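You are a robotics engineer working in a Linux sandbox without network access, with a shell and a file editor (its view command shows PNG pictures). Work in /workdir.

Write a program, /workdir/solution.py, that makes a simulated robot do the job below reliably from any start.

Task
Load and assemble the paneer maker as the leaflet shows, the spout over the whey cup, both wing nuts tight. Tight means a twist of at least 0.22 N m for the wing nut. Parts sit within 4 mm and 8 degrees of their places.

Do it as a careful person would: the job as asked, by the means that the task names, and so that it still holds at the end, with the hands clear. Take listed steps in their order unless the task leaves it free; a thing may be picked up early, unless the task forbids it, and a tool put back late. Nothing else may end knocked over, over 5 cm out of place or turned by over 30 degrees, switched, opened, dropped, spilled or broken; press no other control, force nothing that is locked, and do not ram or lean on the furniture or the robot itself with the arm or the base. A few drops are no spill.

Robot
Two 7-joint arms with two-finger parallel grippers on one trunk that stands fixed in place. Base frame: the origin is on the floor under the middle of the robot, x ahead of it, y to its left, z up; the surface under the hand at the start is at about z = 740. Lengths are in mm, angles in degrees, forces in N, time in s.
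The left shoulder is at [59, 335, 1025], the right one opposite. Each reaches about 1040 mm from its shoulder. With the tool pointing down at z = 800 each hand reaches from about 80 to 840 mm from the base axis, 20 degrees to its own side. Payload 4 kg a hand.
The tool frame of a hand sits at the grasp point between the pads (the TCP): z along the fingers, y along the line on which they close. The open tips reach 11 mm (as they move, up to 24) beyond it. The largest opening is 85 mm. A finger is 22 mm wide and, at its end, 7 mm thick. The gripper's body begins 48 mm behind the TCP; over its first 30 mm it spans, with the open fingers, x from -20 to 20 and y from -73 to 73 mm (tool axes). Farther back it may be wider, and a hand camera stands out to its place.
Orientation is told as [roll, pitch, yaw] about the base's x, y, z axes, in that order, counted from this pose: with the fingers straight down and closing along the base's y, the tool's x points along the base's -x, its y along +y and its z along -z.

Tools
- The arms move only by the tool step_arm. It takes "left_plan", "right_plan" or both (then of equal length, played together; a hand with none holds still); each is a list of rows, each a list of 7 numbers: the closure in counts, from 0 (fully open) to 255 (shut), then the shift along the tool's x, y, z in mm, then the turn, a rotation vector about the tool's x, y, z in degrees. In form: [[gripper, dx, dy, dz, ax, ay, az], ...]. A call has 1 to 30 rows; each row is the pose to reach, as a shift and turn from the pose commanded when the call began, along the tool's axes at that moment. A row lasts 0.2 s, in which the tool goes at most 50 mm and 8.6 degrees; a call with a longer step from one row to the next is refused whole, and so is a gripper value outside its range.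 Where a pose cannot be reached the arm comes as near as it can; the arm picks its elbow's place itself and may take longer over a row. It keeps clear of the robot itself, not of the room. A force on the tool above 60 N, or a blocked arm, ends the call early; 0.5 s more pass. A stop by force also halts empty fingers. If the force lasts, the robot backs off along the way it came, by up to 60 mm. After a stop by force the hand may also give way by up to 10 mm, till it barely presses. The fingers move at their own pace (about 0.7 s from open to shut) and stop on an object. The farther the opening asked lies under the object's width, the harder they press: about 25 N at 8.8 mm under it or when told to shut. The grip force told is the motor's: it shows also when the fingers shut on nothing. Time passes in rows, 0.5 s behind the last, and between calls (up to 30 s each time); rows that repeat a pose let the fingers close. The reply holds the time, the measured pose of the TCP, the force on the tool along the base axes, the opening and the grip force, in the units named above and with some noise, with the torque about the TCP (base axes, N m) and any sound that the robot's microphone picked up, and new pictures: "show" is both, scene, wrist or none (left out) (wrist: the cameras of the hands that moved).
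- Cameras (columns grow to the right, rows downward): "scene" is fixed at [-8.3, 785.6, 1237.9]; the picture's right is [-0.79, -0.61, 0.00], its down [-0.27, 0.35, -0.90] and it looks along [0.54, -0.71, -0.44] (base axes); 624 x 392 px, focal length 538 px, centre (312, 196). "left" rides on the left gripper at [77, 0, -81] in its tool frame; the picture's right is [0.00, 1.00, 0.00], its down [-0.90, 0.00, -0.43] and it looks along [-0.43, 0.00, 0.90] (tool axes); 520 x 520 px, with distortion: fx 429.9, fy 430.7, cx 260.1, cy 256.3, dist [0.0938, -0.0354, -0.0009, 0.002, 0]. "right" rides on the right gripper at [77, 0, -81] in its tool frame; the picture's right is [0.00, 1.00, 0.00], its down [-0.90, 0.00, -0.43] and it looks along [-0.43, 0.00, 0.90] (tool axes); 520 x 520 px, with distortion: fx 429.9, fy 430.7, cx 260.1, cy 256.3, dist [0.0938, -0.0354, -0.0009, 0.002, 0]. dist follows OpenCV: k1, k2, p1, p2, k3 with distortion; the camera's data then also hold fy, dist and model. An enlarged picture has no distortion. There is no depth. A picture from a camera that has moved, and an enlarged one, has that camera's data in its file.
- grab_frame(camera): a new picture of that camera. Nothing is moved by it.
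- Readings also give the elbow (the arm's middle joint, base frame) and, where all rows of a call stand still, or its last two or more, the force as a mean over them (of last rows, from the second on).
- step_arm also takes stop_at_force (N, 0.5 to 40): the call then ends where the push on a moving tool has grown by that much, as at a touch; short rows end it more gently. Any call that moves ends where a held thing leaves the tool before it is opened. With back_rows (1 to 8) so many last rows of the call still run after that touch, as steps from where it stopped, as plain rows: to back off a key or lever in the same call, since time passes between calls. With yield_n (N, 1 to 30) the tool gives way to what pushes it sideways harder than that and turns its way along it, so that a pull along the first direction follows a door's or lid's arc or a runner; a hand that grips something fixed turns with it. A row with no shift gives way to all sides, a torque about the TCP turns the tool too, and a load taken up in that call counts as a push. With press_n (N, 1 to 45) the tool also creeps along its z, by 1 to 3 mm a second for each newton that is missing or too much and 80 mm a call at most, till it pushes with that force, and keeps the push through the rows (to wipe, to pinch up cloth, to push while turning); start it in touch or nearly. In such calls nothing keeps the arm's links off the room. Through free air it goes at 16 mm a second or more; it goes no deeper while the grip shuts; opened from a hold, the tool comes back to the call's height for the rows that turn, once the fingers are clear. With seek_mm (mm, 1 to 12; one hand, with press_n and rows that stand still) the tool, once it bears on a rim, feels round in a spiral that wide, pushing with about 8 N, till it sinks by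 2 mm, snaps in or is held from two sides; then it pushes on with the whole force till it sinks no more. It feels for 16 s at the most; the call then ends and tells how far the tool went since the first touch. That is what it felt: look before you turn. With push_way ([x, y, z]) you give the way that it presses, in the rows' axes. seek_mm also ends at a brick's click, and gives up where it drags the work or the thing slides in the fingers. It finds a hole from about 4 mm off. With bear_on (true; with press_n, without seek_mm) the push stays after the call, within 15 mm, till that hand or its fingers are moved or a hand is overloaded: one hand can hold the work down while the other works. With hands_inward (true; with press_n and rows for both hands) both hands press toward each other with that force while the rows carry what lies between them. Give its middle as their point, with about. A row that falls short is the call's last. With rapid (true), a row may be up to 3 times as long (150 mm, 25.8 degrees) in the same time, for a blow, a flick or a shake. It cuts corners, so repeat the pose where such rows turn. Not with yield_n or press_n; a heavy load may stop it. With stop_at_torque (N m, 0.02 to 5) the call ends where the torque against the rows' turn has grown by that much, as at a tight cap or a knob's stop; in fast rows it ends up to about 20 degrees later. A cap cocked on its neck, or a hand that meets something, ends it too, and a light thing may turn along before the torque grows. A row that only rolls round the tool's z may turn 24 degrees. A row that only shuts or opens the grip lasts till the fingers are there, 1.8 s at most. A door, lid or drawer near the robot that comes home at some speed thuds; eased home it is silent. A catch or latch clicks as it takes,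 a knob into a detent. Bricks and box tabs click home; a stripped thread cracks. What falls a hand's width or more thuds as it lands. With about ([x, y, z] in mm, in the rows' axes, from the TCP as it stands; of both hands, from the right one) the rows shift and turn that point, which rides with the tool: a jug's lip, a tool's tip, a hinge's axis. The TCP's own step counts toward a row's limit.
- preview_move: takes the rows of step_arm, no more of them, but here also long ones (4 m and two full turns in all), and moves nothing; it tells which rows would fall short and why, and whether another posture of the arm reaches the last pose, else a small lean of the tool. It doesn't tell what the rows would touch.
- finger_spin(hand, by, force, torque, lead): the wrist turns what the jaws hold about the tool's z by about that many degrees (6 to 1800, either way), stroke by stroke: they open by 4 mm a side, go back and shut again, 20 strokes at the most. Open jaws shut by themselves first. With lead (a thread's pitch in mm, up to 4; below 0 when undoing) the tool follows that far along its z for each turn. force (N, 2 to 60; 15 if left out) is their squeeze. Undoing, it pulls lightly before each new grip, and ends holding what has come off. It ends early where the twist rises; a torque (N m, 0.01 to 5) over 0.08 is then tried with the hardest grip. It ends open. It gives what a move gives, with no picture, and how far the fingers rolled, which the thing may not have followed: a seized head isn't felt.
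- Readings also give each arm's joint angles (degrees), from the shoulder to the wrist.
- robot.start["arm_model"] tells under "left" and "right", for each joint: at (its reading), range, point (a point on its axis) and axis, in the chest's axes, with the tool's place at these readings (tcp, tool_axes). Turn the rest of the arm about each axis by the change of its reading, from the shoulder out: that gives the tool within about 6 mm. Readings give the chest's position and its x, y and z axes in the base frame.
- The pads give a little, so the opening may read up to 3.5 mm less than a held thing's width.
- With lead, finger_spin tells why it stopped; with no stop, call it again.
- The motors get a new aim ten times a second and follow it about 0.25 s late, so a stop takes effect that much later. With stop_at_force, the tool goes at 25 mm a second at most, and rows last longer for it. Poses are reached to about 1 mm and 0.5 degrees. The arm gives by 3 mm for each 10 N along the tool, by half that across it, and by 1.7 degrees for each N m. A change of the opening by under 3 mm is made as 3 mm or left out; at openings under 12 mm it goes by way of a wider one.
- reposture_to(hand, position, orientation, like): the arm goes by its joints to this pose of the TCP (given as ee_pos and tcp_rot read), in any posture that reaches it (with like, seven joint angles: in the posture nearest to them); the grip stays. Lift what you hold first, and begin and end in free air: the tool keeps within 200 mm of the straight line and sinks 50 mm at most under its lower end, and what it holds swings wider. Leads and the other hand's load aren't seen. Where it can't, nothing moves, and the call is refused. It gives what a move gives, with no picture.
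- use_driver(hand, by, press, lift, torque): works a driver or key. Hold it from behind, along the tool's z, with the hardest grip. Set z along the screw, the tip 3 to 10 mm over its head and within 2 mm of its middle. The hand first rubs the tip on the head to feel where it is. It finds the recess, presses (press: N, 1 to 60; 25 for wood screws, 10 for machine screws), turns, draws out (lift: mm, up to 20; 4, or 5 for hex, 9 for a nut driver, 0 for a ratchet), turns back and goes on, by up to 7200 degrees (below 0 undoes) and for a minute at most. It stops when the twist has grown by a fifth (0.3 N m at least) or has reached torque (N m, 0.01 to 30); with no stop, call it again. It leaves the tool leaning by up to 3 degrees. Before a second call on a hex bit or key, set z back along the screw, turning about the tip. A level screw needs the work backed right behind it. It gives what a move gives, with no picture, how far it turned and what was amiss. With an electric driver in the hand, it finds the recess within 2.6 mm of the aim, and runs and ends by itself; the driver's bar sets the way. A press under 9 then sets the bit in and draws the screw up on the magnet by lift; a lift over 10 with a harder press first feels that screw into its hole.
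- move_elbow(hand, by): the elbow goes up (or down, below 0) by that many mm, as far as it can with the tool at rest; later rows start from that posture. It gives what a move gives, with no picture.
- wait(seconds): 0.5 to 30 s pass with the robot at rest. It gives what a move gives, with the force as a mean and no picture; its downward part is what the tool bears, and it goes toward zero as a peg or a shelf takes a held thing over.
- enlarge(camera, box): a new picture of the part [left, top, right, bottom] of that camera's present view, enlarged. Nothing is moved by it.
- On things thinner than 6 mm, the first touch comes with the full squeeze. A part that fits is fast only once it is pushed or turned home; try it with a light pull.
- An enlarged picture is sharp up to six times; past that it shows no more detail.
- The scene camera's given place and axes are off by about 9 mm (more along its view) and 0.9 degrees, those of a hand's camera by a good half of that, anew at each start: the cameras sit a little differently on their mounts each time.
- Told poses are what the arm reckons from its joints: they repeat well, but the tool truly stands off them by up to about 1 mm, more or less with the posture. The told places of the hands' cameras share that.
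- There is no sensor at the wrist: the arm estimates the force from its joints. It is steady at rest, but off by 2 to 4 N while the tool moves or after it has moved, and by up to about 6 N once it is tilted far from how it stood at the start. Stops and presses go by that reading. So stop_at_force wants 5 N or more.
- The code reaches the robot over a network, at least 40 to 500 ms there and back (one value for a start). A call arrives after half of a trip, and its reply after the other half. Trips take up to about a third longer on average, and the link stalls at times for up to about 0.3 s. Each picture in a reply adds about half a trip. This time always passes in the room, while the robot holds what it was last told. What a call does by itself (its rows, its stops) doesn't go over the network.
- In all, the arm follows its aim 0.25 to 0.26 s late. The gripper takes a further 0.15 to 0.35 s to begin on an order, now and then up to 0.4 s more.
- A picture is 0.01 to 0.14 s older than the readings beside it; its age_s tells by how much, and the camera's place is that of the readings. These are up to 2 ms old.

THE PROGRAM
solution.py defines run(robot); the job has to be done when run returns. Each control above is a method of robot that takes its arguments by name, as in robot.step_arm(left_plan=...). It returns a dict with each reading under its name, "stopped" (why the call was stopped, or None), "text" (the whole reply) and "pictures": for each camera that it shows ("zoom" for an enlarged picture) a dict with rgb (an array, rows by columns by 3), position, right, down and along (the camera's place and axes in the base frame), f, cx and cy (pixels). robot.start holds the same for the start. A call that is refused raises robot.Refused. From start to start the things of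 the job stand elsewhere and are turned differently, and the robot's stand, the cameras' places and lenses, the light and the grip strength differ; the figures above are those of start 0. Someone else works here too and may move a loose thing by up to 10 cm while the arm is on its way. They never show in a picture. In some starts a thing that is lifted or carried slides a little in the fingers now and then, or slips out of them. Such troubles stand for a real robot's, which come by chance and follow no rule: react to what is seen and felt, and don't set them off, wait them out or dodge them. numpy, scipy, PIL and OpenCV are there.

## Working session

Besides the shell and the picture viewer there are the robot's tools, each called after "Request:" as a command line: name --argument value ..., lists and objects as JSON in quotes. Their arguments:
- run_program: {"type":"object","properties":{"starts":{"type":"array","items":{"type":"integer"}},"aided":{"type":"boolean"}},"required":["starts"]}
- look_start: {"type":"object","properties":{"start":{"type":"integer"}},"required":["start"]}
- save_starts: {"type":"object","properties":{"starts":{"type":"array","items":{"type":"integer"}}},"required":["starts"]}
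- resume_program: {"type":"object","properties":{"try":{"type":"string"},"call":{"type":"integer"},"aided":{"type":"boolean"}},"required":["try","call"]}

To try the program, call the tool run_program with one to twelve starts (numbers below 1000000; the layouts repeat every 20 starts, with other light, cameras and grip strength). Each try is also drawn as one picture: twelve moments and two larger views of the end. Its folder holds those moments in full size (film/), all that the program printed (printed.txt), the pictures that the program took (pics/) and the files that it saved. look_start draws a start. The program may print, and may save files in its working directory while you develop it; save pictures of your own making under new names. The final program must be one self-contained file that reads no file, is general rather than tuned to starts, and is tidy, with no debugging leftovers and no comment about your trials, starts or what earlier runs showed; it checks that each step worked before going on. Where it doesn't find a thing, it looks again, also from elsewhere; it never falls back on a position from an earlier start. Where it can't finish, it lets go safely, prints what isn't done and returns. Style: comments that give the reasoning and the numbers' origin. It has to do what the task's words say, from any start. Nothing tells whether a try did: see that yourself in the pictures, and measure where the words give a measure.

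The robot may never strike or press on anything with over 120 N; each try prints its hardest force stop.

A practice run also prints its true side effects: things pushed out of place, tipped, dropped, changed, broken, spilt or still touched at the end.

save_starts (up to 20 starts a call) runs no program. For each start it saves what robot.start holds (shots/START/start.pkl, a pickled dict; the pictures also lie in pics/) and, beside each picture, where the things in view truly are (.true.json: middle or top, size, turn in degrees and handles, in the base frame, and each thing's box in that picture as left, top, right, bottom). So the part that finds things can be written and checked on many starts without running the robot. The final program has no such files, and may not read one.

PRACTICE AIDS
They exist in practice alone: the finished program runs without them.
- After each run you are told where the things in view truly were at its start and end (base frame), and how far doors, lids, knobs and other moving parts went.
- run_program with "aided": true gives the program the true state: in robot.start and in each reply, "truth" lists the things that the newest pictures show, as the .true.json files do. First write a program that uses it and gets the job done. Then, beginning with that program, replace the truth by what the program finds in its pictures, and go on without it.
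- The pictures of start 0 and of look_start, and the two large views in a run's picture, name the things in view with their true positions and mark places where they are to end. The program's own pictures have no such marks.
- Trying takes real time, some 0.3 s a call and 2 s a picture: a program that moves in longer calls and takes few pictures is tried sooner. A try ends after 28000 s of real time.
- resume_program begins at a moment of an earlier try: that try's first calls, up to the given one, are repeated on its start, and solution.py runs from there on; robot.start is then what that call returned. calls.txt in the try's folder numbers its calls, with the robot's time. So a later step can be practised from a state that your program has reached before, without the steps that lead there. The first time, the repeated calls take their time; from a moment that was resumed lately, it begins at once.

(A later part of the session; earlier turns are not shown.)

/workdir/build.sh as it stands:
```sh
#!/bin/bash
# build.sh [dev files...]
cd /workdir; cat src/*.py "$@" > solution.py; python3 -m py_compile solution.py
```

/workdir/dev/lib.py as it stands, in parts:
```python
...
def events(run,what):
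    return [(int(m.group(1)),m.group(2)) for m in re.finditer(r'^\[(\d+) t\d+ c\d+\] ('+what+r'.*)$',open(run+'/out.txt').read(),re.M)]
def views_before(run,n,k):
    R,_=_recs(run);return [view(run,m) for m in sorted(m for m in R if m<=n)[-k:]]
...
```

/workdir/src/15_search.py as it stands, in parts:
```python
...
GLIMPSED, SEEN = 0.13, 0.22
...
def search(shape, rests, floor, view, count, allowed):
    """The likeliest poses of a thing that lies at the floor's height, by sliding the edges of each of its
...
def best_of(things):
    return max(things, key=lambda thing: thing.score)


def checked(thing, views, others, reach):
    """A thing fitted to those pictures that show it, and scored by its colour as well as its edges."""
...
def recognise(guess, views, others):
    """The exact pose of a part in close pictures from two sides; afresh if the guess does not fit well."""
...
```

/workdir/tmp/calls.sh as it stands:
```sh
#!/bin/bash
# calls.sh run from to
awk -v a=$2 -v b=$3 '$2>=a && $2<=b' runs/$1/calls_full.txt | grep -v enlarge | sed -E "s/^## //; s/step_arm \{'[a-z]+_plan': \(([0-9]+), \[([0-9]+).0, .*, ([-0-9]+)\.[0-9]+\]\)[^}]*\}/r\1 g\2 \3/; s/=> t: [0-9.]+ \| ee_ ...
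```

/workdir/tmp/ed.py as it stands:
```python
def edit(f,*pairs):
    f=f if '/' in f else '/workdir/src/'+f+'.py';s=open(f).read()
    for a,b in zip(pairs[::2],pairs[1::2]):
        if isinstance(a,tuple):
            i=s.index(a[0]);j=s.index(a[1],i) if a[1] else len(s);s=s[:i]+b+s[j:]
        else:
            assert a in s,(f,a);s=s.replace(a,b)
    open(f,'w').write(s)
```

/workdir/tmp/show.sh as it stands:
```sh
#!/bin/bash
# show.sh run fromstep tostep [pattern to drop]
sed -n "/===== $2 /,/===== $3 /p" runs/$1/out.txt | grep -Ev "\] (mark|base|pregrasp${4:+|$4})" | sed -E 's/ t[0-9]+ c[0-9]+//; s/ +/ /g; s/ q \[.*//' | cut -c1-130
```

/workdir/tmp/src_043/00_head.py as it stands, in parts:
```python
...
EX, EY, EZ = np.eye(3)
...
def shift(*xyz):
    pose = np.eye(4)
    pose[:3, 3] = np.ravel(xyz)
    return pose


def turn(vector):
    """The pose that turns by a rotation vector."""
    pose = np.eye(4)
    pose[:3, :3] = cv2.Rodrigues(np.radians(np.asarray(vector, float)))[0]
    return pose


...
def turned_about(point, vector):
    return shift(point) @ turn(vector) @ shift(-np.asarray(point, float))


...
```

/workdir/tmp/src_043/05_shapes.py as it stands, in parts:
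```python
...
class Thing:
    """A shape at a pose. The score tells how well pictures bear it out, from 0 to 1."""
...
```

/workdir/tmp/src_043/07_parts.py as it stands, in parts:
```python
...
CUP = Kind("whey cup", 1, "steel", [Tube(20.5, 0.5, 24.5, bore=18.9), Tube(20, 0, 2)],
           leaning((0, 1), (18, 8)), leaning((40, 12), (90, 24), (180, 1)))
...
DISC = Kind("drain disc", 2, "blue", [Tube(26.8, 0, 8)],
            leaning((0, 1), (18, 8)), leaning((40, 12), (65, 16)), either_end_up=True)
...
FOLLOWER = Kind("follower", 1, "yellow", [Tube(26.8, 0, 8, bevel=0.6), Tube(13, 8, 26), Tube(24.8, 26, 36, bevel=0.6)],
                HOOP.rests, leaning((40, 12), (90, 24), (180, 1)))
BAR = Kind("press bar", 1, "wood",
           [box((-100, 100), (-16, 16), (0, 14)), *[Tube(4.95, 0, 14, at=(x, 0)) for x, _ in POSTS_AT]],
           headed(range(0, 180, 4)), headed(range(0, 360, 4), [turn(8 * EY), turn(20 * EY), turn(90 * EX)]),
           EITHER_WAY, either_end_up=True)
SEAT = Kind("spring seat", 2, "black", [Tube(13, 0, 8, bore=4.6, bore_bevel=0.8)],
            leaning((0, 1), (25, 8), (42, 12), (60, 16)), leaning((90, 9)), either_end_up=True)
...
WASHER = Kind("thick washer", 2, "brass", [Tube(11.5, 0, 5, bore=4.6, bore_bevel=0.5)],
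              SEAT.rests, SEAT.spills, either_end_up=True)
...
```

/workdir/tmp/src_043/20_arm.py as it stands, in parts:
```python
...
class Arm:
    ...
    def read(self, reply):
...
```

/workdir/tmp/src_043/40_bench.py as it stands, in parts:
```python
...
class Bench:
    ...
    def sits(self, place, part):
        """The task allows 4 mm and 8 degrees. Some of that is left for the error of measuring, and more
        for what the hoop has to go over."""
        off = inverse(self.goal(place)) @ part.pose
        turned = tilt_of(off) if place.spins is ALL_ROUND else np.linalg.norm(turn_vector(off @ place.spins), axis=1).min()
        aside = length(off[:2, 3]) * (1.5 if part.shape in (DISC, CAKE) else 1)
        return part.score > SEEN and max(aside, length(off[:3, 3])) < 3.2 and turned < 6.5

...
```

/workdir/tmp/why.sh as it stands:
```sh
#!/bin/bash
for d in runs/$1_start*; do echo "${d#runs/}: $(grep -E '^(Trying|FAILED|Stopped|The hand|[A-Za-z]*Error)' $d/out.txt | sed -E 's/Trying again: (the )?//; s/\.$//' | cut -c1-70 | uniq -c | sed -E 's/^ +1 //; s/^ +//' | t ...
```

```bash
cd /workdir; grep -n "CUP, FOLLOWER" src/15_search.py | cut -c1-80; (tmp/show.sh 043_start228 6 7; tmp/show.sh 043_start228 13 15) | grep -vE "goal|lower|hold" | cut -c1-130 | head -50
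```

```text
133:    if kind in (CUP, FOLLOWER):      # their outlines fit either way up
[225] step ===== 6 cheese hoop
[229] examine cheese hoop s=0.62 [456.6 456.8 780. ] tilt 0 moved [-0.23 -0.14 -0.32] gap -1.0
[229] plan left cost 0.0 direct H [-0. 0. 60.3] lean 0 tilts 0 0 sweep 6.0
[236] grip left 0.0 w 60.8 g 23.5 miss [ 0.23 0.05 -0.02] F [ 0.7 -0.2 -0.2]
Trying again: the cheese hoop is not in the fingers.
[243] survey [447. 326. 871.]
 cheese hoop s=0.64 [451.9 381.1 780.3] tilt 0 gap -0.8
[247] examine cheese hoop s=0.67 [451.6 381.2 780.5] tilt 0 moved [-0.3 0.05 0.18] gap -0.5
[247] plan left cost 0.1 direct H [-0. 0. 60.3] lean 0 tilts 0 0 sweep 6.0
Trying again: the cheese hoop is no longer where it was.
[255] examine cheese hoop s=0.69 [414.2 340.9 780.4] tilt 0 moved [-37.4 -40.25 -0.12] gap -0.6
[255] plan left cost 0.6 direct H [-0. 0. 60.3] lean 0 tilts 0 0 sweep 6.0
[260] grip left 0.0 w 61.9 g 25.8 miss [-0. -0.24 -0.1 ] F [0.7 0.6 1.2]
[275] inspect cheese hoop s=0.61 off [-0.14 0.44 -0.48] tilt 0.0
[451] step ===== 13 thick washer
[455] examine thick washer s=0.77 [ 393.9 -207.6 752.5] tilt 0 moved [-0.02 0.35 1.39] gap -0.0
[455] plan right cost 0.9 direct H [ 7.54 0. 25.14] lean 10 tilts 10 10 sweep 6.0
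[460] grip left 0.0 w 22.8 g 24.9 miss [-0.17 0.24 -0.22] F [ 0. -1.4 1.1]
[476] inspect thick washer s=0.81 off [-0.02 0.44 0.41] tilt 0.0
[476] step ===== 14 thick washer
[480] examine thick washer s=0.74 [ 597.9 -185.4 752. ] tilt 0 moved [-0.3 -0.32 0.52] gap -0.5
[480] plan right cost 1.2 direct H [-0. 0. 25.18] lean 0 tilts 0 0 sweep 6.0
[485] grip left 0.0 w 21.7 g 22.5 miss [-0.48 0.2 0.66] F [ 1.1 -0.7 -0.7]
Trying again: the thick washer is not in the fingers.
[500] survey [417. -86. 932.]
 thick washer s=0.43 [ 422. -117.3 750.4] tilt 5 gap 5.0
[504] examine thick washer s=0.39 [ 418.8 -114.4 747.8] tilt 3 moved [-3.23 2.85 -2.6 ] gap 4.7
[504] plan right cost 2.4 direct H [-0. 0. 25.18] lean 0 tilts 3 0 sweep 6.0
Trying again: the thick washer is no longer where it was.
[512] examine thick washer s=0.47 [ 416.4 -116.9 748.5] tilt 8 moved [-2.38 -2.48 0.69] gap 4.4
[512] plan right cost 0.7 direct H [-0.54 0. 25.14] lean 10 tilts 6 10 sweep 6.0
Trying again: the thick washer is no longer where it was.
[521] examine thick washer s=0.77 [ 416.1 -114.2 741.6] tilt 0 moved [-0.36 2.69 -6.91] gap -0.9
[521] plan right cost 2.4 direct H [-0. 0. 25.18] lean 0 tilts 0 0 sweep 6.0
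[527] grip left 0.0 w 22.8 g 24.7 miss [0.4 0.39 0.09] F [ 0.2 -1.9 0.2]
[544] inspect thick washer s=0.76 off [ 0.11 -0.02 -0.05] tilt 0.0
[544] step ===== 15 wing nut
```

```bash
cd /workdir && export OMP_NUM_THREADS=1 OPENBLAS_NUM_THREADS=1 && python3 - <<'EOF'
import sys; sys.path.insert(0,'/workdir/tmp')
from ed import edit
edit('15_search',
'''    if kind is BAR:      # its long edges fit anywhere along it
        found += [checked(Thing(BAR, best_of(found).pose @ shift(x, 0, 0)), views, others, 2.5) for x in range(-24, 25, 4)]
    if kind in (CUP, FOLLOWER):      # their outlines fit either way up
        found += [checked(Thing(kind, best_of(found).pose @ turned_about(kind.middle, 180 * EX)), views, others, 4)]
''','''    found += [checked(Thing(kind, best_of(found).pose @ other), views, others, 2.5) for other in LOOK_ALIKES.get(kind, ())]
''',
'''GLIMPSED, SEEN = 0.13, 0.22
''','''GLIMPSED, SEEN = 0.13, 0.22
# Poses that a fit can take for the true one: the bar's long edges fit anywhere along it, some outlines fit
# either way up, and one rim of a thin part fits the other.
LOOK_ALIKES = {BAR: [shift(x, 0, 0) for x in range(-24, 25, 4)],
               **{kind: [turned_about(kind.middle, 180 * EX)] for kind in (CUP, FOLLOWER)},
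               **{kind: [shift(2 * kind.middle), shift(-2 * kind.middle)] for kind in (DISC, SEAT, WASHER)}}
''')
EOF
cat > tmp/rg.py <<'EOF'
exec(open('/workdir/dev/lib.py').read())
for run,n,K,r in (('043_start228',504,WASHER,np.eye(4)),('043_start228',512,WASHER,turn(8*EX)),('043_start235',91,CUP,turn(180*EX)),('043_start235',101,CUP,turn(180*EX))):
    run='/workdir/runs/'+run
    l=[l for m,l in events(run,'examine') if m==n][0]
    m=np.array(re.search(r'\[([^\]]*)\]',l).group(1).split(),float);V=views_before(run,n,2)
    s=recognise(Thing(K,shift(m)@r@shift(-K.middle)),V,[])
    print(K.name,m,'->',s.middle,round(s.score,2),round(s.pose[2,2],2))
EOF
python3 tmp/rg.py; cat src/65_nuts.py src/00_head.py
```

```text
thick washer [ 418.8 -114.4  747.8] -> [ 416.44 -114.26  742.02] 0.67 1.0
thick washer [ 416.4 -116.9  748.5] -> [ 416.37 -114.46  742.18] 0.66 1.0
whey cup [ 560.6 -370.9  762.5] -> [ 560.58 -370.91  761.91] 0.69 1.0
whey cup [ 566.5 -370.8  762.5] -> [ 566.5  -370.78  761.87] 0.61 1.0


# ---------------------------------------------------------------- screwing down a wing nut
# A rigid grip would drag the light base about. So the jaws stay loosely round the hub, as a fork,
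# and the pads' edges push the wings.

FORK, CLEAR_OF_WINGS = 22, 50     # openings; the hub is 15.4 mm wide and the wings span 39.6 mm
STROKE = 180 + 38                 # half a turn, and the play before the pads' edges meet the wings
BRISK = 12                        # degrees a row; any faster and the whole arm swings to help the wrist
NUT_SEAT = 195.0                  # the top of the washer
# The task asks for 0.22 N m. The twist reads 0.1 N m off, anew after each move, so it has to read well over that
# twice. The wings also pry at the jaws, with about 25 N for each N m, and that has to agree.
TIGHT_TWIST, TIGHT_SQUEEZE = 0.4, 8.0


def fork_pose(worker, nut):
    """Where the strokes begin: as upright as the arm's reach allows, and with the last joint's range evenly shared."""
    leans = leaning((0, 1), *[(tilt, 12) for tilt in range(4, 25, 4)])
    poses = shift(nut.middle) @ np.array([lean @ spin for lean in leans for spin in ALL_ROUND])
    poses = poses @ FINGERS_DOWN @ shift(0, 0, -tip_reach(FORK))
    passes = [poses @ shift(0, 0, -20)] + [poses @ turn(angle * EZ) for angle in spaced(0, STROKE, 25)]
    pose = easiest(worker, poses, passes, lambda pose: (180 - tilt_of(pose)) / 2.5, np.inf)[1]
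    if pose is None:
        raise Setback("the wing nut is out of reach")
    return pose


def follow_nut(worker, nut):
    """The nut as it sits now. It can only have turned and sunk, unless the base has been moved."""
    view = worker.look([nut], 14)
    for turns in (range(0, 180, 10), [0]):
        nut = best_of(fit(Thing(NUT, nut.pose @ turn(angle * EZ)), [view], [], 2, (0.5, 0.5, 2, 0.1, 0.1, 10)) for angle in turns)
    trace("nut", locals())
    if nut.score < SEEN:
        raise Setback("the wing nut is not between the fingers")
    return nut


def rolled(start, pose):
    """How far the tool has rolled since the start, from -30 to 330 degrees."""
    return (heading((inverse(start) @ pose)[:, 0]) + 30) % 360 - 30


def turn_gently(worker, angle, idle):
    """Turn the fork, and stop if the nut comes tight. idle: what the twist reads without load.
    A stop comes late and a tight nut turns the base along, so after any resistance the steps are small."""
    start, wary, signs = worker.aim, 0, 0
    for _ in range(80):
        rest = angle - rolled(start, worker.aim)
        if rest < (-25 if wary else 2):
            break
        twist = (worker.roll(1.5, 1.5) if wary else worker.roll(min(rest, 28), 4, stop_at_torque=0.4)) - idle
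        wary = 8 if worker.stopped or worker.squeeze > 1.7 else max(wary - 1, 0)
        signs += twist > TIGHT_TWIST and worker.squeeze > TIGHT_SQUEEZE
        if signs == 2:
            return True
    return False


def screw_down(worker, nut):
    """Turn a nut on its post till it is tight on the washer. Returns it as it then sits."""
    home = fork_pose(worker, nut)
    worker.set_opening(CLEAR_OF_WINGS)
    worker.travel(home @ shift(0, 0, -20))
    home = shift(-nut.middle) @ home
    idle, tight, resisted = [], False, False
    for _ in range(24):      # it has 8 mm to go, at 1.25 mm a turn
        nut = follow_nut(worker, nut)
        gap = nut.pose[2, 3] - TABLE - NUT_SEAT
        if tight:
            break
        if worker.feel_to(between(worker.aim, shift(nut.middle) @ home, 4)) > 2.5:
            break
        start = (heading((inverse(worker.aim) @ nut.pose)[:, 0]) + 20) % 180 - 20
        idle.append(worker.roll(start, BRISK))
        worker.set_opening(FORK)
        if gap < 2.5 or resisted:
            tight = turn_gently(worker, STROKE - start, np.mean(idle))
        else:
            worker.roll(STROKE - start, BRISK, stop_at_torque=0.55)
            resisted = bool(worker.stopped)
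        worker.set_opening(CLEAR_OF_WINGS)
        idle.append(worker.roll(-rolled(home, worker.aim), BRISK))
    worker.move(worker.aim @ shift(0, 0, -20), 8)
    if not tight or gap > 3.5:
        raise Setback("the wing nut has not come tight on its washer")
    return nut
"""Load and assemble the paneer maker."""
import collections
import contextlib
import copy
import functools
import itertools

import cv2
import numpy as np
from scipy.optimize import least_squares
from scipy.spatial.transform import Rotation

# ---------------------------------------------------------------- poses
# Poses are 4 x 4 matrices; lengths are in mm and angles in degrees.

EX, EY, EZ = np.eye(3)


class Setback(Exception):
    """A step did not work out; the caller looks again and has another go."""


class Lost(Setback):
    """A part has gone from where it was last known to be."""

    def __init__(self, why, part):
        super().__init__(why)
        self.part = part


def trace(what, values):
    pass


def unit(v):
    v = np.asarray(v, float)
    return v / np.maximum(np.linalg.norm(v, axis=-1, keepdims=True), 1e-9)


def length(v):
    return float(np.linalg.norm(v))


def angle_between(a, b):
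    return float(np.degrees(np.arccos(np.clip(unit(a) @ unit(b), -1, 1))))


def shift(*xyz):
    pose = np.eye(4)
    pose[:3, 3] = np.ravel(xyz)
    return pose


def turn(vector):
    """The pose that turns by a rotation vector."""
    pose = np.eye(4)
    pose[:3, :3] = cv2.Rodrigues(np.radians(np.asarray(vector, float)))[0]
    return pose


def shift_and_turn(six):
    return shift(six[:3]) @ turn(six[3:])


def turn_vector(pose):
    return Rotation.from_matrix(pose[..., :3, :3]).as_rotvec(degrees=True)


def inverse(pose):
    return np.linalg.inv(pose)


def carry(pose, points):
    """Points of a pose's own frame, told in the outer frame."""
    return np.asarray(points, float) @ pose[:3, :3].T + pose[:3, 3]


def swing(a, b):
    """The shortest rotation vector that takes direction a to direction b."""
    return unit(np.cross(a, b)) * angle_between(a, b)


def turned_about(point, vector):
    return shift(point) @ turn(vector) @ shift(-np.asarray(point, float))


def heading(v):
    return float(np.degrees(np.arctan2(v[1], v[0])))


def level(degrees):
    """The level unit vectors with these headings."""
    a = np.radians(degrees)
    return np.stack([np.cos(a), np.sin(a), np.zeros_like(a)], -1)


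def tilt_of(pose):
    return angle_between(pose[:3, 2], EZ)


FINGERS_DOWN = np.diag([-1.0, 1.0, -1.0, 1.0])
```

```bash
cd /workdir && python3 - <<'EOF'
import sys; sys.path.insert(0,'/workdir/tmp')
from ed import edit
edit('00_head','"""Load and assemble the paneer maker."""','''"""Load and assemble the paneer maker in the leaflet's order, and tighten its wing nuts.

Each thing is modelled as a few tubes and prisms, and is found by fitting the model's edges to pictures from the
hands' cameras. These are first calibrated on the leaflet's print. Then, part by part, one arm looks at the part
from two sides, takes it, measures it and its place in one picture, lowers it by feel, and looks whether it sits.
A part that has been moved, has slipped or sits badly is sought and taken again. Last, the jaws turn each wing nut
as a fork would, till the twist tells that it is tight.
"""''')
EOF
./build.sh dev/rec.py dev/tr.py && cp -r src tmp/src_047 && python3 -c "import solution"
```

```text
(no output)
```

Request:
run_program --starts '[240,241,242,243,244,245,246,247,248,249,250,251]'

```text
start 240: the program ran to its end; ended at 1865 s after 966 calls; force stops 0; side effects: none; picture: runs/047_start240/film.png
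truly, at the start (base frame, mm): paneer maker base middle [468.0, 32.0, 846.0], turned 169.0 degrees; drip dish middle [606.0, 411.0, 759.0], turned -40.0 degrees; whey cup middle [344.0, -166.0, 762.0], turned 71.0 degrees; drain disc middle [378.0, 370.0, 754.0], turned 103.0 degrees; cake of curd middle [474.0, 343.0, 758.0], turned -72.0 degrees; drain disc middle [474.0, 450.0, 754.0], turned -84.0 degrees; cake of curd middle [369.0, 218.0, 758.0], turned 9.0 degrees; cheese hoop middle [561.0, 238.0, 781.0], turned 23.0 degrees; follower middle [451.0, 232.0, 768.0], turned 13.0 degrees; press bar middle [580.0, -236.0, 757.0], turned -76.0 degrees; spring seat middle [319.0, -354.0, 750.0], turned 89.0 degrees; press spring middle [399.0, -175.0, 765.0], turned 130.0 degrees; thick washer middle [477.0, -172.0, 752.0], turned 149.0 degrees; spring seat middle [464.0, -231.0, 754.0], turned -19.0 degrees; press spring middle [512.0, -289.0, 765.0], turned 164.0 degrees; thick washer middle [510.0, -348.0, 752.0], turned -173.0 degrees
truly, at the end (base frame, mm): paneer maker base middle [468.0, 32.0, 846.0], turned 169.0 degrees; drip dish middle [466.0, 19.0, 798.0], turned 168.0 degrees; whey cup middle [479.0, 89.0, 774.0], turned -57.0 degrees; drain disc middle [463.0, 7.0, 798.0], turned 133.0 degrees; cake of curd middle [463.0, 7.0, 810.0], turned 149.0 degrees; drain disc middle [465.0, 8.0, 822.0], turned -140.0 degrees; cake of curd middle [467.0, 7.0, 834.0], turned -12.0 degrees; cheese hoop middle [465.0, 8.0, 825.0], turned -8.0 degrees; follower middle [465.0, 8.0, 860.0], turned -19.0 degrees; press bar middle [463.0, 8.0, 886.0], turned 169.0 degrees; spring seat middle [542.0, -7.0, 897.0], turned -103.0 degrees; press spring middle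 [385.0, 22.0, 916.0], turned -71.0 degrees; thick washer middle [385.0, 21.0, 933.0], turned 168.0 degrees; spring seat middle [385.0, 23.0, 897.0], turned 12.0 degrees; press spring middle [542.0, -6.0, 916.0], turned -176.0 degrees; thick washer middle [543.0, -7.0, 933.0], turned -126.0 degrees
4 retries; The paneer maker is loaded and assembled, and both wing nuts are tight.

start 241: the program ran to its end; ended at 1993 s after 980 calls; force stops 0; side effects: none; picture: runs/047_start241/film.png
truly, at the start (base frame, mm): paneer maker base middle [418.0, 60.0, 846.0], turned 1.0 degrees; drip dish middle [595.0, 480.0, 756.0], turned 167.0 degrees; whey cup middle [314.0, -235.0, 759.0], turned 173.0 degrees; drain disc middle [322.0, 485.0, 751.0], turned -46.0 degrees; cake of curd middle [422.0, 456.0, 758.0], turned -154.0 degrees; drain disc middle [365.0, 356.0, 754.0], turned -95.0 degrees; cake of curd middle [326.0, 270.0, 758.0], turned 175.0 degrees; cheese hoop middle [593.0, 268.0, 781.0], turned 122.0 degrees; follower middle [437.0, 268.0, 768.0], turned 151.0 degrees; press bar middle [562.0, -210.0, 757.0], turned -90.0 degrees; spring seat middle [405.0, -129.0, 754.0], turned -76.0 degrees; press spring middle [630.0, -167.0, 748.0], turned 104.0 degrees; thick washer middle [502.0, -177.0, 752.0], turned 11.0 degrees; spring seat middle [437.0, -292.0, 754.0], turned -35.0 degrees; press spring middle [338.0, -163.0, 765.0], turned 47.0 degrees; thick washer middle [377.0, -261.0, 752.0], turned -70.0 degrees
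truly, at the end (base frame, mm): paneer maker base middle [418.0, 61.0, 846.0], turned 1.0 degrees; drip dish middle [417.0, 74.0, 798.0], turned 0.0 degrees; drain disc middle [419.0, 85.0, 822.0], turned -121.0 degrees; cake of curd middle [417.0, 85.0, 810.0], turned 131.0 degrees; drain disc middle [418.0, 85.0, 798.0], turned -8.0 degrees; cake of curd middle [419.0, 85.0, 834.0], turned 154.0 degrees; cheese hoop middle [419.0, 85.0, 825.0], turned 93.0 degrees; follower middle [418.0, 86.0, 860.0], turned 123.0 degrees; press bar middle [417.0, 86.0, 886.0], turned 1.0 degrees; spring seat middle [497.0, 87.0, 897.0], turned -74.0 degrees; press spring middle [338.0, 85.0, 916.0], turned 38.0 degrees; thick washer middle [497.0, 86.0, 933.0], turned 30.0 degrees; spring seat middle [337.0, 85.0, 897.0], turned -69.0 degrees; press spring middle [497.0, 87.0, 916.0], turned -23.0 degrees; thick washer middle [337.0, 85.0, 933.0], turned -109.0 degrees; wing nut middle [337.0, 85.0, 946.0], turned -171.0 degrees
5 retries; The paneer maker is loaded and assembled, and both wing nuts are tight.

start 242: the program ran to its end; ended at 1535 s after 810 calls; force stops 0; side effects: none; picture: runs/047_start242/film.png
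truly, at the start (base frame, mm): paneer maker base middle [491.0, -82.0, 846.0], turned 2.0 degrees; drip dish middle [622.0, 321.0, 758.0], turned -65.0 degrees; whey cup middle [507.0, -430.0, 762.0], turned -90.0 degrees; drain disc middle [397.0, 340.0, 754.0], turned -130.0 degrees; cake of curd middle [500.0, 229.0, 758.0], turned -174.0 degrees; drain disc middle [427.0, 207.0, 754.0], turned 77.0 degrees; cake of curd middle [675.0, 137.0, 754.0], turned -8.0 degrees; cheese hoop middle [587.0, 125.0, 781.0], turned -4.0 degrees; follower middle [489.0, 124.0, 768.0], turned 151.0 degrees; press bar middle [612.0, -360.0, 757.0], turned -90.0 degrees; spring seat middle [392.0, -453.0, 754.0], turned 161.0 degrees; press spring middle [449.0, -445.0, 765.0], turned -125.0 degrees; thick washer middle [394.0, -311.0, 752.0], turned 164.0 degrees; spring seat middle [437.0, -320.0, 754.0], turned -90.0 degrees; press spring middle [524.0, -368.0, 765.0], turned -169.0 degrees; thick washer middle [542.0, -330.0, 752.0], turned -90.0 degrees
truly, at the end (base frame, mm): paneer maker base middle [491.0, -82.0, 846.0], turned 2.0 degrees; drip dish middle [492.0, -68.0, 798.0], turned 2.0 degrees; whey cup middle [493.0, -140.0, 774.0], turned 4.0 degrees; cake of curd middle [491.0, -57.0, 810.0], turned 150.0 degrees; drain disc middle [491.0, -56.0, 798.0], turned 32.0 degrees; cake of curd middle [491.0, -56.0, 834.0], turned 87.0 degrees; cheese hoop middle [491.0, -56.0, 825.0], turned -24.0 degrees; follower middle [491.0, -56.0, 860.0], turned 123.0 degrees; press bar middle [490.0, -57.0, 886.0], turned 2.0 degrees; spring seat middle [411.0, -58.0, 897.0], turned -152.0 degrees; press spring middle [411.0, -58.0, 916.0], turned -74.0 degrees; thick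 washer middle [411.0, -59.0, 933.0], turned -147.0 degrees; spring seat middle [571.0, -54.0, 897.0], turned -63.0 degrees; press spring middle [571.0, -54.0, 916.0], turned -133.0 degrees; thick washer middle [571.0, -54.0, 933.0], turned -57.0 degrees; wing nut middle [570.0, -54.0, 946.0], turned 21.0 degrees
1 retries; The paneer maker is loaded and assembled, and both wing nuts are tight.

start 243: the program ran to its end; ended at 1598 s after 863 calls; force stops 0; side effects: none; picture: runs/047_start243/film.png
truly, at the start (base frame, mm): paneer maker base middle [562.0, -78.0, 846.0], turned -75.0 degrees; drip dish middle [698.0, 312.0, 758.0], turned -9.0 degrees; whey cup middle [553.0, -334.0, 762.0], turned 123.0 degrees; drain disc middle [479.0, 109.0, 753.0], turned -138.0 degrees; cake of curd middle [556.0, 335.0, 758.0], turned 175.0 degrees; drain disc middle [486.0, 202.0, 754.0], turned -45.0 degrees; cake of curd middle [462.0, 337.0, 754.0], turned -29.0 degrees; cheese hoop middle [731.0, 141.0, 781.0], turned -9.0 degrees; follower middle [567.0, 129.0, 768.0], turned 90.0 degrees; press bar middle [712.0, -360.0, 757.0], turned -90.0 degrees; spring seat middle [555.0, -276.0, 754.0], turned 162.0 degrees; press spring middle [468.0, -374.0, 755.0], turned 5.0 degrees; thick washer middle [631.0, -305.0, 752.0], turned 29.0 degrees; spring seat middle [762.0, -412.0, 751.0], turned 150.0 degrees; press spring middle [460.0, -440.0, 755.0], turned 101.0 degrees; thick washer middle [658.0, -379.0, 752.0], turned 159.0 degrees
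truly, at the end (base frame, mm): paneer maker base middle [562.0, -78.0, 846.0], turned -76.0 degrees; drip dish middle [575.0, -75.0, 798.0], turned -75.0 degrees; whey cup middle [505.0, -92.0, 774.0], turned 115.0 degrees; drain disc middle [585.0, -71.0, 822.0], turned -153.0 degrees; cake of curd middle [586.0, -71.0, 810.0], turned 41.0 degrees; drain disc middle [585.0, -71.0, 798.0], turned 14.0 degrees; cake of curd middle [586.0, -71.0, 834.0], turned -147.0 degrees; cheese hoop middle [585.0, -71.0, 825.0], turned -29.0 degrees; follower middle [585.0, -72.0, 860.0], turned 75.0 degrees; press bar middle [586.0, -72.0, 886.0], turned 105.0 degrees; spring seat middle [607.0, -148.0, 897.0], turned 172.0 degrees; press spring middle [566.0, 6.0, 916.0], turned 104.0 degrees; thick washer middle [566.0, 6.0, 933.0], turned -142.0 degrees; spring seat middle [567.0, 6.0, 897.0], turned -120.0 degrees; press spring middle [606.0, -149.0, 916.0], turned 135.0 degrees; wing nut middle [566.0, 6.0, 946.0], turned -177.0 degrees
2 retries; The paneer maker is loaded and assembled, and both wing nuts are tight.

start 244: the program ran to its end; ended at 2179 s after 978 calls; force stops 0; side effects: none; picture: runs/047_start244/film.png
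truly, at the start (base frame, mm): paneer maker base middle [645.0, 73.0, 846.0], turned -1.0 degrees; drip dish middle [815.0, 497.0, 758.0], turned -8.0 degrees; whey cup middle [638.0, -278.0, 762.0], turned -171.0 degrees; drain disc middle [773.0, 246.0, 751.0], turned -45.0 degrees; cake of curd middle [668.0, 465.0, 758.0], turned -90.0 degrees; drain disc middle [557.0, 375.0, 754.0], turned -94.0 degrees; cake of curd middle [532.0, 248.0, 754.0], turned 24.0 degrees; cheese hoop middle [756.0, 380.0, 781.0], turned -113.0 degrees; follower middle [590.0, 486.0, 768.0], turned -142.0 degrees; press bar middle [798.0, -241.0, 757.0], turned 86.0 degrees; spring seat middle [724.0, -266.0, 754.0], turned -55.0 degrees; press spring middle [567.0, -125.0, 765.0], turned -90.0 degrees; thick washer middle [567.0, -248.0, 752.0], turned -132.0 degrees; spring seat middle [701.0, -173.0, 754.0], turned 167.0 degrees; press spring middle [539.0, -162.0, 765.0], turned 102.0 degrees; thick washer middle [701.0, -120.0, 752.0], turned 91.0 degrees
truly, at the end (base frame, mm): paneer maker base middle [644.0, 73.0, 846.0], turned -1.0 degrees; drip dish middle [645.0, 87.0, 798.0], turned 2.0 degrees; whey cup middle [643.0, 14.0, 774.0], turned -107.0 degrees; drain disc middle [645.0, 98.0, 822.0], turned -19.0 degrees; cake of curd middle [644.0, 98.0, 810.0], turned -42.0 degrees; drain disc middle [644.0, 97.0, 798.0], turned 131.0 degrees; cake of curd middle [645.0, 98.0, 834.0], turned 24.0 degrees; cheese hoop middle [643.0, 98.0, 825.0], turned -147.0 degrees; follower middle [644.0, 99.0, 860.0], turned 169.0 degrees; press bar middle [643.0, 98.0, 886.0], turned -1.0 degrees; spring seat middle [564.0, 99.0, 897.0], turned -62.0 degrees; press spring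 middle [724.0, 97.0, 916.0], turned -26.0 degrees; thick washer middle [564.0, 99.0, 933.0], turned 169.0 degrees; spring seat middle [724.0, 97.0, 897.0], turned -121.0 degrees; press spring middle [563.0, 99.0, 916.0], turned 179.0 degrees; thick washer middle [724.0, 97.0, 933.0], turned 112.0 degrees
3 retries; The paneer maker is loaded and assembled, and both wing nuts are tight.

start 245: the program ran to its end; ended at 1625 s after 886 calls; force stops 0; side effects: none; picture: runs/047_start245/film.png
truly, at the start (base frame, mm): paneer maker base middle [525.0, -13.0, 846.0], turned -82.0 degrees; drip dish middle [663.0, 349.0, 757.0], turned -84.0 degrees; whey cup middle [489.0, -401.0, 762.0], turned 140.0 degrees; drain disc middle [674.0, 247.0, 750.0], turned 151.0 degrees; cake of curd middle [420.0, 389.0, 758.0], turned -33.0 degrees; drain disc middle [545.0, 413.0, 750.0], turned 128.0 degrees; cake of curd middle [497.0, 268.0, 758.0], turned -90.0 degrees; cheese hoop middle [592.0, 184.0, 781.0], turned 93.0 degrees; follower middle [360.0, 169.0, 764.0], turned 79.0 degrees; press bar middle [612.0, -254.0, 757.0], turned -76.0 degrees; spring seat middle [662.0, -384.0, 751.0], turned -138.0 degrees; press spring middle [457.0, -350.0, 765.0], turned -4.0 degrees; thick washer middle [474.0, -242.0, 752.0], turned 111.0 degrees; spring seat middle [577.0, -399.0, 754.0], turned -38.0 degrees; press spring middle [544.0, -290.0, 765.0], turned 141.0 degrees; thick washer middle [517.0, -226.0, 752.0], turned -13.0 degrees
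truly, at the end (base frame, mm): paneer maker base middle [525.0, -13.0, 846.0], turned -82.0 degrees; drip dish middle [537.0, -11.0, 798.0], turned -81.0 degrees; whey cup middle [467.0, -22.0, 774.0], turned 179.0 degrees; drain disc middle [550.0, -8.0, 822.0], turned 107.0 degrees; cake of curd middle [550.0, -9.0, 834.0], turned -123.0 degrees; cheese hoop middle [549.0, -8.0, 825.0], turned 74.0 degrees; follower middle [549.0, -9.0, 860.0], turned 27.0 degrees; press bar middle [550.0, -9.0, 886.0], turned 98.0 degrees; spring seat middle [538.0, 70.0, 897.0], turned -68.0 degrees; press spring middle [561.0, -88.0, 916.0], turned 23.0 degrees; thick washer middle [538.0, 70.0, 933.0], turned 136.0 degrees; spring seat middle [561.0, -88.0, 897.0], turned -19.0 degrees; press spring middle [537.0, 70.0, 916.0], turned 174.0 degrees; thick washer middle [560.0, -88.0, 933.0], turned 1.0 degrees; wing nut middle [561.0, -88.0, 946.0], turned 172.0 degrees; wing nut middle [538.0, 70.0, 946.0], turned -178.0 degrees
2 retries; The paneer maker is loaded and assembled, and both wing nuts are tight.

start 246: the program ran to its end; ended at 1736 s after 879 calls; force stops 0; side effects: none; picture: runs/047_start246/film.png
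truly, at the start (base frame, mm): paneer maker base middle [693.0, -137.0, 846.0], turned 16.0 degrees; drip dish middle [740.0, 309.0, 758.0], turned -171.0 degrees; whey cup middle [697.0, -496.0, 762.0], turned -88.0 degrees; drain disc middle [824.0, 164.0, 750.0], turned -165.0 degrees; cake of curd middle [638.0, 310.0, 755.0], turned 80.0 degrees; drain disc middle [563.0, 165.0, 754.0], turned -85.0 degrees; cake of curd middle [669.0, 63.0, 758.0], turned -3.0 degrees; cheese hoop middle [812.0, 58.0, 777.0], turned -109.0 degrees; follower middle [516.0, 64.0, 764.0], turned 164.0 degrees; press bar middle [790.0, -471.0, 757.0], turned 89.0 degrees; spring seat middle [724.0, -352.0, 754.0], turned 82.0 degrees; press spring middle [650.0, -449.0, 765.0], turned 64.0 degrees; thick washer middle [657.0, -362.0, 752.0], turned -178.0 degrees; spring seat middle [714.0, -412.0, 754.0], turned 12.0 degrees; press spring middle [507.0, -434.0, 748.0], turned -82.0 degrees; thick washer middle [576.0, -334.0, 752.0], turned -4.0 degrees
truly, at the end (base frame, mm): paneer maker base middle [693.0, -138.0, 846.0], turned 16.0 degrees; drip dish middle [689.0, -125.0, 798.0], turned 17.0 degrees; whey cup middle [709.0, -194.0, 774.0], turned -100.0 degrees; drain disc middle [686.0, -115.0, 822.0], turned 119.0 degrees; cake of curd middle [686.0, -114.0, 834.0], turned -25.0 degrees; drain disc middle [686.0, -114.0, 798.0], turned -61.0 degrees; cake of curd middle [685.0, -113.0, 810.0], turned -108.0 degrees; cheese hoop middle [686.0, -115.0, 825.0], turned -160.0 degrees; follower middle [686.0, -114.0, 860.0], turned -54.0 degrees; press bar middle [686.0, -114.0, 886.0], turned -163.0 degrees; spring seat middle [763.0, -92.0, 897.0], turned 138.0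 degrees; press spring middle [609.0, -136.0, 916.0], turned 98.0 degrees; thick washer middle [762.0, -91.0, 933.0], turned 153.0 degrees; spring seat middle [609.0, -136.0, 897.0], turned 39.0 degrees; press spring middle [762.0, -92.0, 916.0], turned 63.0 degrees; thick washer middle [609.0, -136.0, 933.0], turned 62.0 degrees
1 retries; The paneer maker is loaded and assembled, and both wing nuts are tight.

start 247: the program ran to its end; ended at 1064 s after 518 calls; force stops 0; side effects: pp washer0 is still touched; picture: runs/047_start247/film.png
truly, at the start (base frame, mm): paneer maker base middle [654.0, 107.0, 846.0], turned 89.0 degrees; drip dish middle [604.0, 503.0, 758.0], turned 16.0 degrees; whey cup middle [642.0, -259.0, 762.0], turned 5.0 degrees; drain disc middle [476.0, 493.0, 751.0], turned 14.0 degrees; cake of curd middle [478.0, 393.0, 755.0], turned -108.0 degrees; drain disc middle [497.0, 265.0, 754.0], turned 135.0 degrees; cake of curd middle [611.0, 395.0, 758.0], turned -88.0 degrees; cheese hoop middle [744.0, 329.0, 781.0], turned -36.0 degrees; follower middle [613.0, 285.0, 768.0], turned 90.0 degrees; press bar middle [730.0, -163.0, 757.0], turned -71.0 degrees; spring seat middle [487.0, -121.0, 754.0], turned 40.0 degrees; press spring middle [488.0, -282.0, 765.0], turned 120.0 degrees; thick washer middle [760.0, -296.0, 751.0], turned 44.0 degrees; spring seat middle [650.0, -195.0, 754.0], turned -153.0 degrees; press spring middle [609.0, -190.0, 765.0], turned -97.0 degrees; thick washer middle [462.0, -208.0, 742.0], turned -9.0 degrees
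truly, at the end (base frame, mm): paneer maker base middle [654.0, 107.0, 846.0], turned 89.0 degrees; drip dish middle [639.0, 107.0, 798.0], turned 89.0 degrees; whey cup middle [711.0, 106.0, 774.0], turned -30.0 degrees; drain disc middle [628.0, 107.0, 798.0], turned 147.0 degrees; cake of curd middle [629.0, 107.0, 834.0], turned -177.0 degrees; drain disc middle [629.0, 107.0, 822.0], turned 157.0 degrees; cake of curd middle [628.0, 107.0, 810.0], turned -64.0 degrees; cheese hoop middle [629.0, 107.0, 825.0], turned -72.0 degrees; follower middle [629.0, 107.0, 860.0], turned 64.0 degrees; press bar middle [628.0, 106.0, 886.0], turned 89.0 degrees; spring seat middle [627.0, 27.0, 897.0], turned 180.0 degrees; press spring middle [630.0, 187.0, 916.0], turned 79.0 degrees; thick washer middle [760.0, -296.0, 793.0], turned 45.0 degrees; spring seat middle [630.0, 187.0, 897.0], turned 114.0 degrees; press spring middle [628.0, 28.0, 916.0], turned 151.0 degrees; thick washer middle [629.0, 186.0, 933.0], turned -18.0 degrees
22 retries; The hand is not drawn back, as there is no free spot on the boards.

start 248: the program ran to its end; ended at 1694 s after 878 calls; force stops 0; side effects: none; picture: runs/047_start248/film.png
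truly, at the start (base frame, mm): paneer maker base middle [427.0, -3.0, 846.0], turned -11.0 degrees; drip dish middle [609.0, 386.0, 758.0], turned -92.0 degrees; whey cup middle [457.0, -330.0, 762.0], turned -90.0 degrees; drain disc middle [334.0, 264.0, 754.0], turned -177.0 degrees; cake of curd middle [373.0, 458.0, 758.0], turned 83.0 degrees; drain disc middle [336.0, 350.0, 753.0], turned -141.0 degrees; cake of curd middle [580.0, 297.0, 758.0], turned 89.0 degrees; cheese hoop middle [456.0, 457.0, 781.0], turned -16.0 degrees; follower middle [411.0, 217.0, 768.0], turned 50.0 degrees; press bar middle [519.0, -355.0, 757.0], turned -92.0 degrees; spring seat middle [454.0, -187.0, 754.0], turned -1.0 degrees; press spring middle [331.0, -183.0, 765.0], turned 159.0 degrees; thick washer middle [598.0, -186.0, 752.0], turned 116.0 degrees; spring seat middle [520.0, -180.0, 754.0], turned -150.0 degrees; press spring middle [623.0, -312.0, 748.0], turned -95.0 degrees; thick washer middle [394.0, -208.0, 752.0], turned -24.0 degrees
truly, at the end (base frame, mm): paneer maker base middle [427.0, -3.0, 846.0], turned -11.0 degrees; drip dish middle [431.0, 12.0, 798.0], turned -10.0 degrees; whey cup middle [417.0, -59.0, 774.0], turned -21.0 degrees; cake of curd middle [433.0, 21.0, 810.0], turned 17.0 degrees; cheese hoop middle [433.0, 22.0, 825.0], turned -75.0 degrees; follower middle [434.0, 22.0, 860.0], turned 24.0 degrees; press bar middle [432.0, 22.0, 886.0], turned -11.0 degrees; spring seat middle [355.0, 37.0, 897.0], turned -44.0 degrees; press spring middle [355.0, 37.0, 916.0], turned 107.0 degrees; thick washer middle [354.0, 37.0, 933.0], turned -87.0 degrees; wing nut middle [354.0, 38.0, 946.0], turned -160.0 degrees; spring board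 middle [467.0, -260.0, 751.0], turned -90.0 degrees; curd board middle [477.0, 330.0, 745.0], turned -95.0 degrees
2 retries; The paneer maker is loaded and assembled, and both wing nuts are tight.

start 249: the program ran to its end; ended at 1551 s after 840 calls; force stops 0; side effects: none; picture: runs/047_start249/film.png
truly, at the start (base frame, mm): paneer maker base middle [526.0, -88.0, 846.0], turned -177.0 degrees; drip dish middle [666.0, 347.0, 757.0], turned -150.0 degrees; whey cup middle [499.0, -389.0, 762.0], turned -177.0 degrees; drain disc middle [518.0, 105.0, 754.0], turned 139.0 degrees; cake of curd middle [497.0, 300.0, 758.0], turned -90.0 degrees; drain disc middle [417.0, 218.0, 754.0], turned -90.0 degrees; cake of curd middle [567.0, 226.0, 758.0], turned 79.0 degrees; cheese hoop middle [632.0, 118.0, 781.0], turned -118.0 degrees; follower middle [401.0, 105.0, 768.0], turned 170.0 degrees; press bar middle [614.0, -360.0, 757.0], turned -90.0 degrees; spring seat middle [475.0, -323.0, 754.0], turned -147.0 degrees; press spring middle [523.0, -267.0, 765.0], turned 116.0 degrees; thick washer middle [380.0, -341.0, 752.0], turned -180.0 degrees; spring seat middle [566.0, -372.0, 754.0], turned 10.0 degrees; press spring middle [366.0, -419.0, 755.0], turned 121.0 degrees; thick washer middle [520.0, -328.0, 752.0], turned -13.0 degrees
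truly, at the end (base frame, mm): paneer maker base middle [526.0, -88.0, 846.0], turned -177.0 degrees; drip dish middle [527.0, -102.0, 798.0], turned -177.0 degrees; whey cup middle [522.0, -31.0, 774.0], turned -118.0 degrees; drain disc middle [527.0, -113.0, 822.0], turned 120.0 degrees; drain disc middle [527.0, -113.0, 798.0], turned -127.0 degrees; cake of curd middle [527.0, -113.0, 810.0], turned 39.0 degrees; cheese hoop middle [527.0, -113.0, 825.0], turned -146.0 degrees; follower middle [528.0, -113.0, 860.0], turned 157.0 degrees; press bar middle [527.0, -113.0, 886.0], turned 3.0 degrees; spring seat middle [447.0, -117.0, 897.0], turned -128.0 degrees; press spring middle [607.0, -108.0, 916.0], turned 137.0 degrees; thick washer middle [447.0, -117.0, 933.0], turned -153.0 degrees; spring seat middle [608.0, -108.0, 897.0], turned 32.0 degrees; press spring middle [447.0, -117.0, 916.0], turned 161.0 degrees; thick washer middle [607.0, -109.0, 933.0], turned 2.0 degrees; wing nut middle [607.0, -108.0, 946.0], turned 152.0 degrees
2 retries; The paneer maker is loaded and assembled, and both wing nuts are tight.

start 250: the program ran to its end; ended at 1651 s after 865 calls; force stops 0; side effects: none; picture: runs/047_start250/film.png
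truly, at the start (base frame, mm): paneer maker base middle [595.0, -44.0, 846.0], turned -18.0 degrees; drip dish middle [737.0, 305.0, 758.0], turned -96.0 degrees; whey cup middle [607.0, -380.0, 762.0], turned -90.0 degrees; drain disc middle [484.0, 399.0, 750.0], turned 135.0 degrees; cake of curd middle [615.0, 412.0, 755.0], turned 48.0 degrees; drain disc middle [491.0, 307.0, 754.0], turned 157.0 degrees; cake of curd middle [598.0, 277.0, 758.0], turned -102.0 degrees; cheese hoop middle [731.0, 192.0, 781.0], turned -178.0 degrees; follower middle [517.0, 228.0, 768.0], turned -101.0 degrees; press bar middle [712.0, -310.0, 757.0], turned -90.0 degrees; spring seat middle [761.0, -262.0, 752.0], turned -179.0 degrees; press spring middle [544.0, -223.0, 765.0], turned 55.0 degrees; thick washer middle [458.0, -279.0, 742.0], turned 172.0 degrees; spring seat middle [562.0, -318.0, 754.0], turned -160.0 degrees; press spring middle [644.0, -314.0, 765.0], turned -80.0 degrees; thick washer middle [655.0, -241.0, 752.0], turned 13.0 degrees
truly, at the end (base frame, mm): paneer maker base middle [595.0, -44.0, 846.0], turned -18.0 degrees; drip dish middle [599.0, -31.0, 798.0], turned -18.0 degrees; whey cup middle [576.0, -100.0, 774.0], turned -14.0 degrees; drain disc middle [603.0, -21.0, 822.0], turned 132.0 degrees; cake of curd middle [604.0, -21.0, 834.0], turned -20.0 degrees; drain disc middle [602.0, -20.0, 798.0], turned 107.0 degrees; cake of curd middle [602.0, -21.0, 810.0], turned -171.0 degrees; cheese hoop middle [603.0, -20.0, 825.0], turned 145.0 degrees; follower middle [603.0, -20.0, 860.0], turned -134.0 degrees; press bar middle [604.0, -20.0, 886.0], turned 162.0 degrees; spring seat middle [526.0, 4.0, 897.0], turned -74.0 degrees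; press spring middle [527.0, 4.0, 916.0], turned 67.0 degrees; thick washer middle [679.0, -46.0, 933.0], turned 51.0 degrees; spring seat middle [679.0, -46.0, 897.0], turned 85.0 degrees; press spring middle [679.0, -46.0, 916.0], turned -65.0 degrees; thick washer middle [527.0, 4.0, 933.0], turned 101.0 degrees
3 retries; The paneer maker is loaded and assembled, and both wing nuts are tight.

start 251: the program ran to its end; ended at 1750 s after 863 calls; force stops 0; side effects: none; picture: runs/047_start251/film.png
truly, at the start (base frame, mm): paneer maker base middle [552.0, 2.0, 846.0], turned 156.0 degrees; drip dish middle [671.0, 330.0, 756.0], turned -153.0 degrees; whey cup middle [515.0, -341.0, 762.0], turned 8.0 degrees; drain disc middle [508.0, 376.0, 754.0], turned -154.0 degrees; cake of curd middle [372.0, 258.0, 757.0], turned -101.0 degrees; drain disc middle [369.0, 154.0, 753.0], turned -11.0 degrees; cake of curd middle [497.0, 275.0, 758.0], turned -92.0 degrees; cheese hoop middle [601.0, 187.0, 781.0], turned -106.0 degrees; follower middle [455.0, 195.0, 768.0], turned -92.0 degrees; press bar middle [612.0, -310.0, 757.0], turned -90.0 degrees; spring seat middle [480.0, -266.0, 754.0], turned 68.0 degrees; press spring middle [386.0, -400.0, 765.0], turned -86.0 degrees; thick washer middle [425.0, -262.0, 752.0], turned -178.0 degrees; spring seat middle [656.0, -380.0, 754.0], turned 9.0 degrees; press spring middle [362.0, -296.0, 755.0], turned 19.0 degrees; thick washer middle [506.0, -225.0, 752.0], turned 91.0 degrees
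truly, at the end (base frame, mm): paneer maker base middle [552.0, 2.0, 846.0], turned 155.0 degrees; drip dish middle [547.0, -11.0, 798.0], turned 155.0 degrees; whey cup middle [577.0, 55.0, 774.0], turned 41.0 degrees; drain disc middle [543.0, -20.0, 822.0], turned 146.0 degrees; cake of curd middle [542.0, -20.0, 834.0], turned 126.0 degrees; drain disc middle [542.0, -21.0, 798.0], turned -36.0 degrees; cake of curd middle [542.0, -21.0, 810.0], turned 173.0 degrees; cheese hoop middle [543.0, -21.0, 825.0], turned -148.0 degrees; follower middle [544.0, -21.0, 860.0], turned -130.0 degrees; press bar middle [542.0, -20.0, 886.0], turned 155.0 degrees; spring seat middle [468.0, 14.0, 897.0], turned 96.0 degrees; press spring middle [468.0, 14.0, 916.0], turned -39.0 degrees; thick washer middle [615.0, -53.0, 933.0], turned 167.0 degrees; spring seat middle [614.0, -53.0, 897.0], turned 40.0 degrees; press spring middle [615.0, -53.0, 916.0], turned -60.0 degrees; thick washer middle [470.0, 13.0, 933.0], turned 118.0 degrees
0 retries; The paneer maker is loaded and assembled, and both wing nuts are tight.
```

```bash
cd /workdir; tmp/why.sh 047 | cut -c1-330; tmp/show.sh 047_start247 14 15 | cut -c1-170 | head -14; tmp/calls.sh 047_start247 508 520 200
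```

```text
047_start240: follower is not in the fingers;press bar is not in the fingers;spring seat is no longer where it was;spring seat is not where it seemed to be;
047_start241: drain disc is no longer where it was;drain disc is not where it seemed to be;3 wing nut does not go into its place;
047_start242: drain disc is no longer where it was;
047_start243: drain disc is no longer where it was;thick washer is not in the fingers;
047_start244: spring seat is not in the fingers;press spring is not in the fingers;elbow would touch the wall;
047_start245: spring seat is no longer where it was;spring seat is not where it seemed to be;
047_start246: wing nut is not in the fingers;
047_start247: there is no way to take the whey cup;whey cup is no longer where it was;whey cup is not where it seemed to be;19 there is no free spot on the boards;Stopped, as the thick washer could not be fitted. Not done: fitting a ;The hand is not drawn back, as there is no free spot on the boards;
047_start248: spring seat is no longer where it was;spring seat is not where it seemed to be;
047_start249: press bar is no longer where it was;thick washer is not in the fingers;
047_start250: whey cup is no longer where it was;whey cup is not where it seemed to be;thick washer is not in the fingers;
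047_start251: 
[491] step ===== 14 thick washer
[504] survey [ 618. -209. 751.]
 thick washer s=0.22 [ 758.6 -297.6 755.8] tilt 75 gap -3.9
[512] examine thick washer s=0.57 [ 759.5 -295.9 749.7] tilt 63 moved [ 0.92 1.78 -6.13] gap -1.7
[512] plan right cost 12.3 ANYHOW H [-10.48 0. 20.92] lean 75 tilts 23 23 sweep 6.0
[517] grip left 0.0 w 23.2 g 21.7 miss [ 0.16 -0.29 0.25] F [-0.7 0.3 4. ]
Trying again: there is no free spot on the boards.
Trying again: there is no free spot on the boards.
Trying again: there is no free spot on the boards.
Trying again: there is no free spot on the boards.
Trying again: there is no free spot on the boards.
Trying again: there is no free spot on the boards.
Trying again: there is no free spot on the boards.
Trying again: there is no free spot on the boards.
509 r13 g0 -5  [754.3 -328.6 881.2] F [-1.6 -1.4 1.6] T [-0.15 -0.29 0.34] w 85.2 g 0.0 
511 r12 g0 -39  [728.8 -272.7 878.6] F [-0.7 1.1 1.5] T [-0.34 0.13 0.4] w 85.2 g 0.1 
513 r1 g150 0  [728.9 -272.6 878.7] F [-0.7 1.0 1.6] T [-0.33 0.14 0.4] w 34.8 g 0.1 
514 r8 g150 43  [754.1 -277.8 809.1] F [0.2 0.3 3.1] T [-0.05 0.11 0.41] w 34.8 g 0.0 
516 r13 g150 0  [762.3 -291.2 770.8] F [0.4 0.6 4.7] T [-0.02 0.28 0.33] w 34.8 g 0.0 
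517 r1 g219 0  [763.2 -291.4 771.5] F [-0.7 0.3 4.0] T [-0.19 0.06 0.2] w 23.2 g 21.7 
518 r6 g219 -0  [762.9 -291.3 813.3] F [-0.7 1.2 1.5] T [-0.21 0.06 0.12] w 23.2 g 20.8 
```

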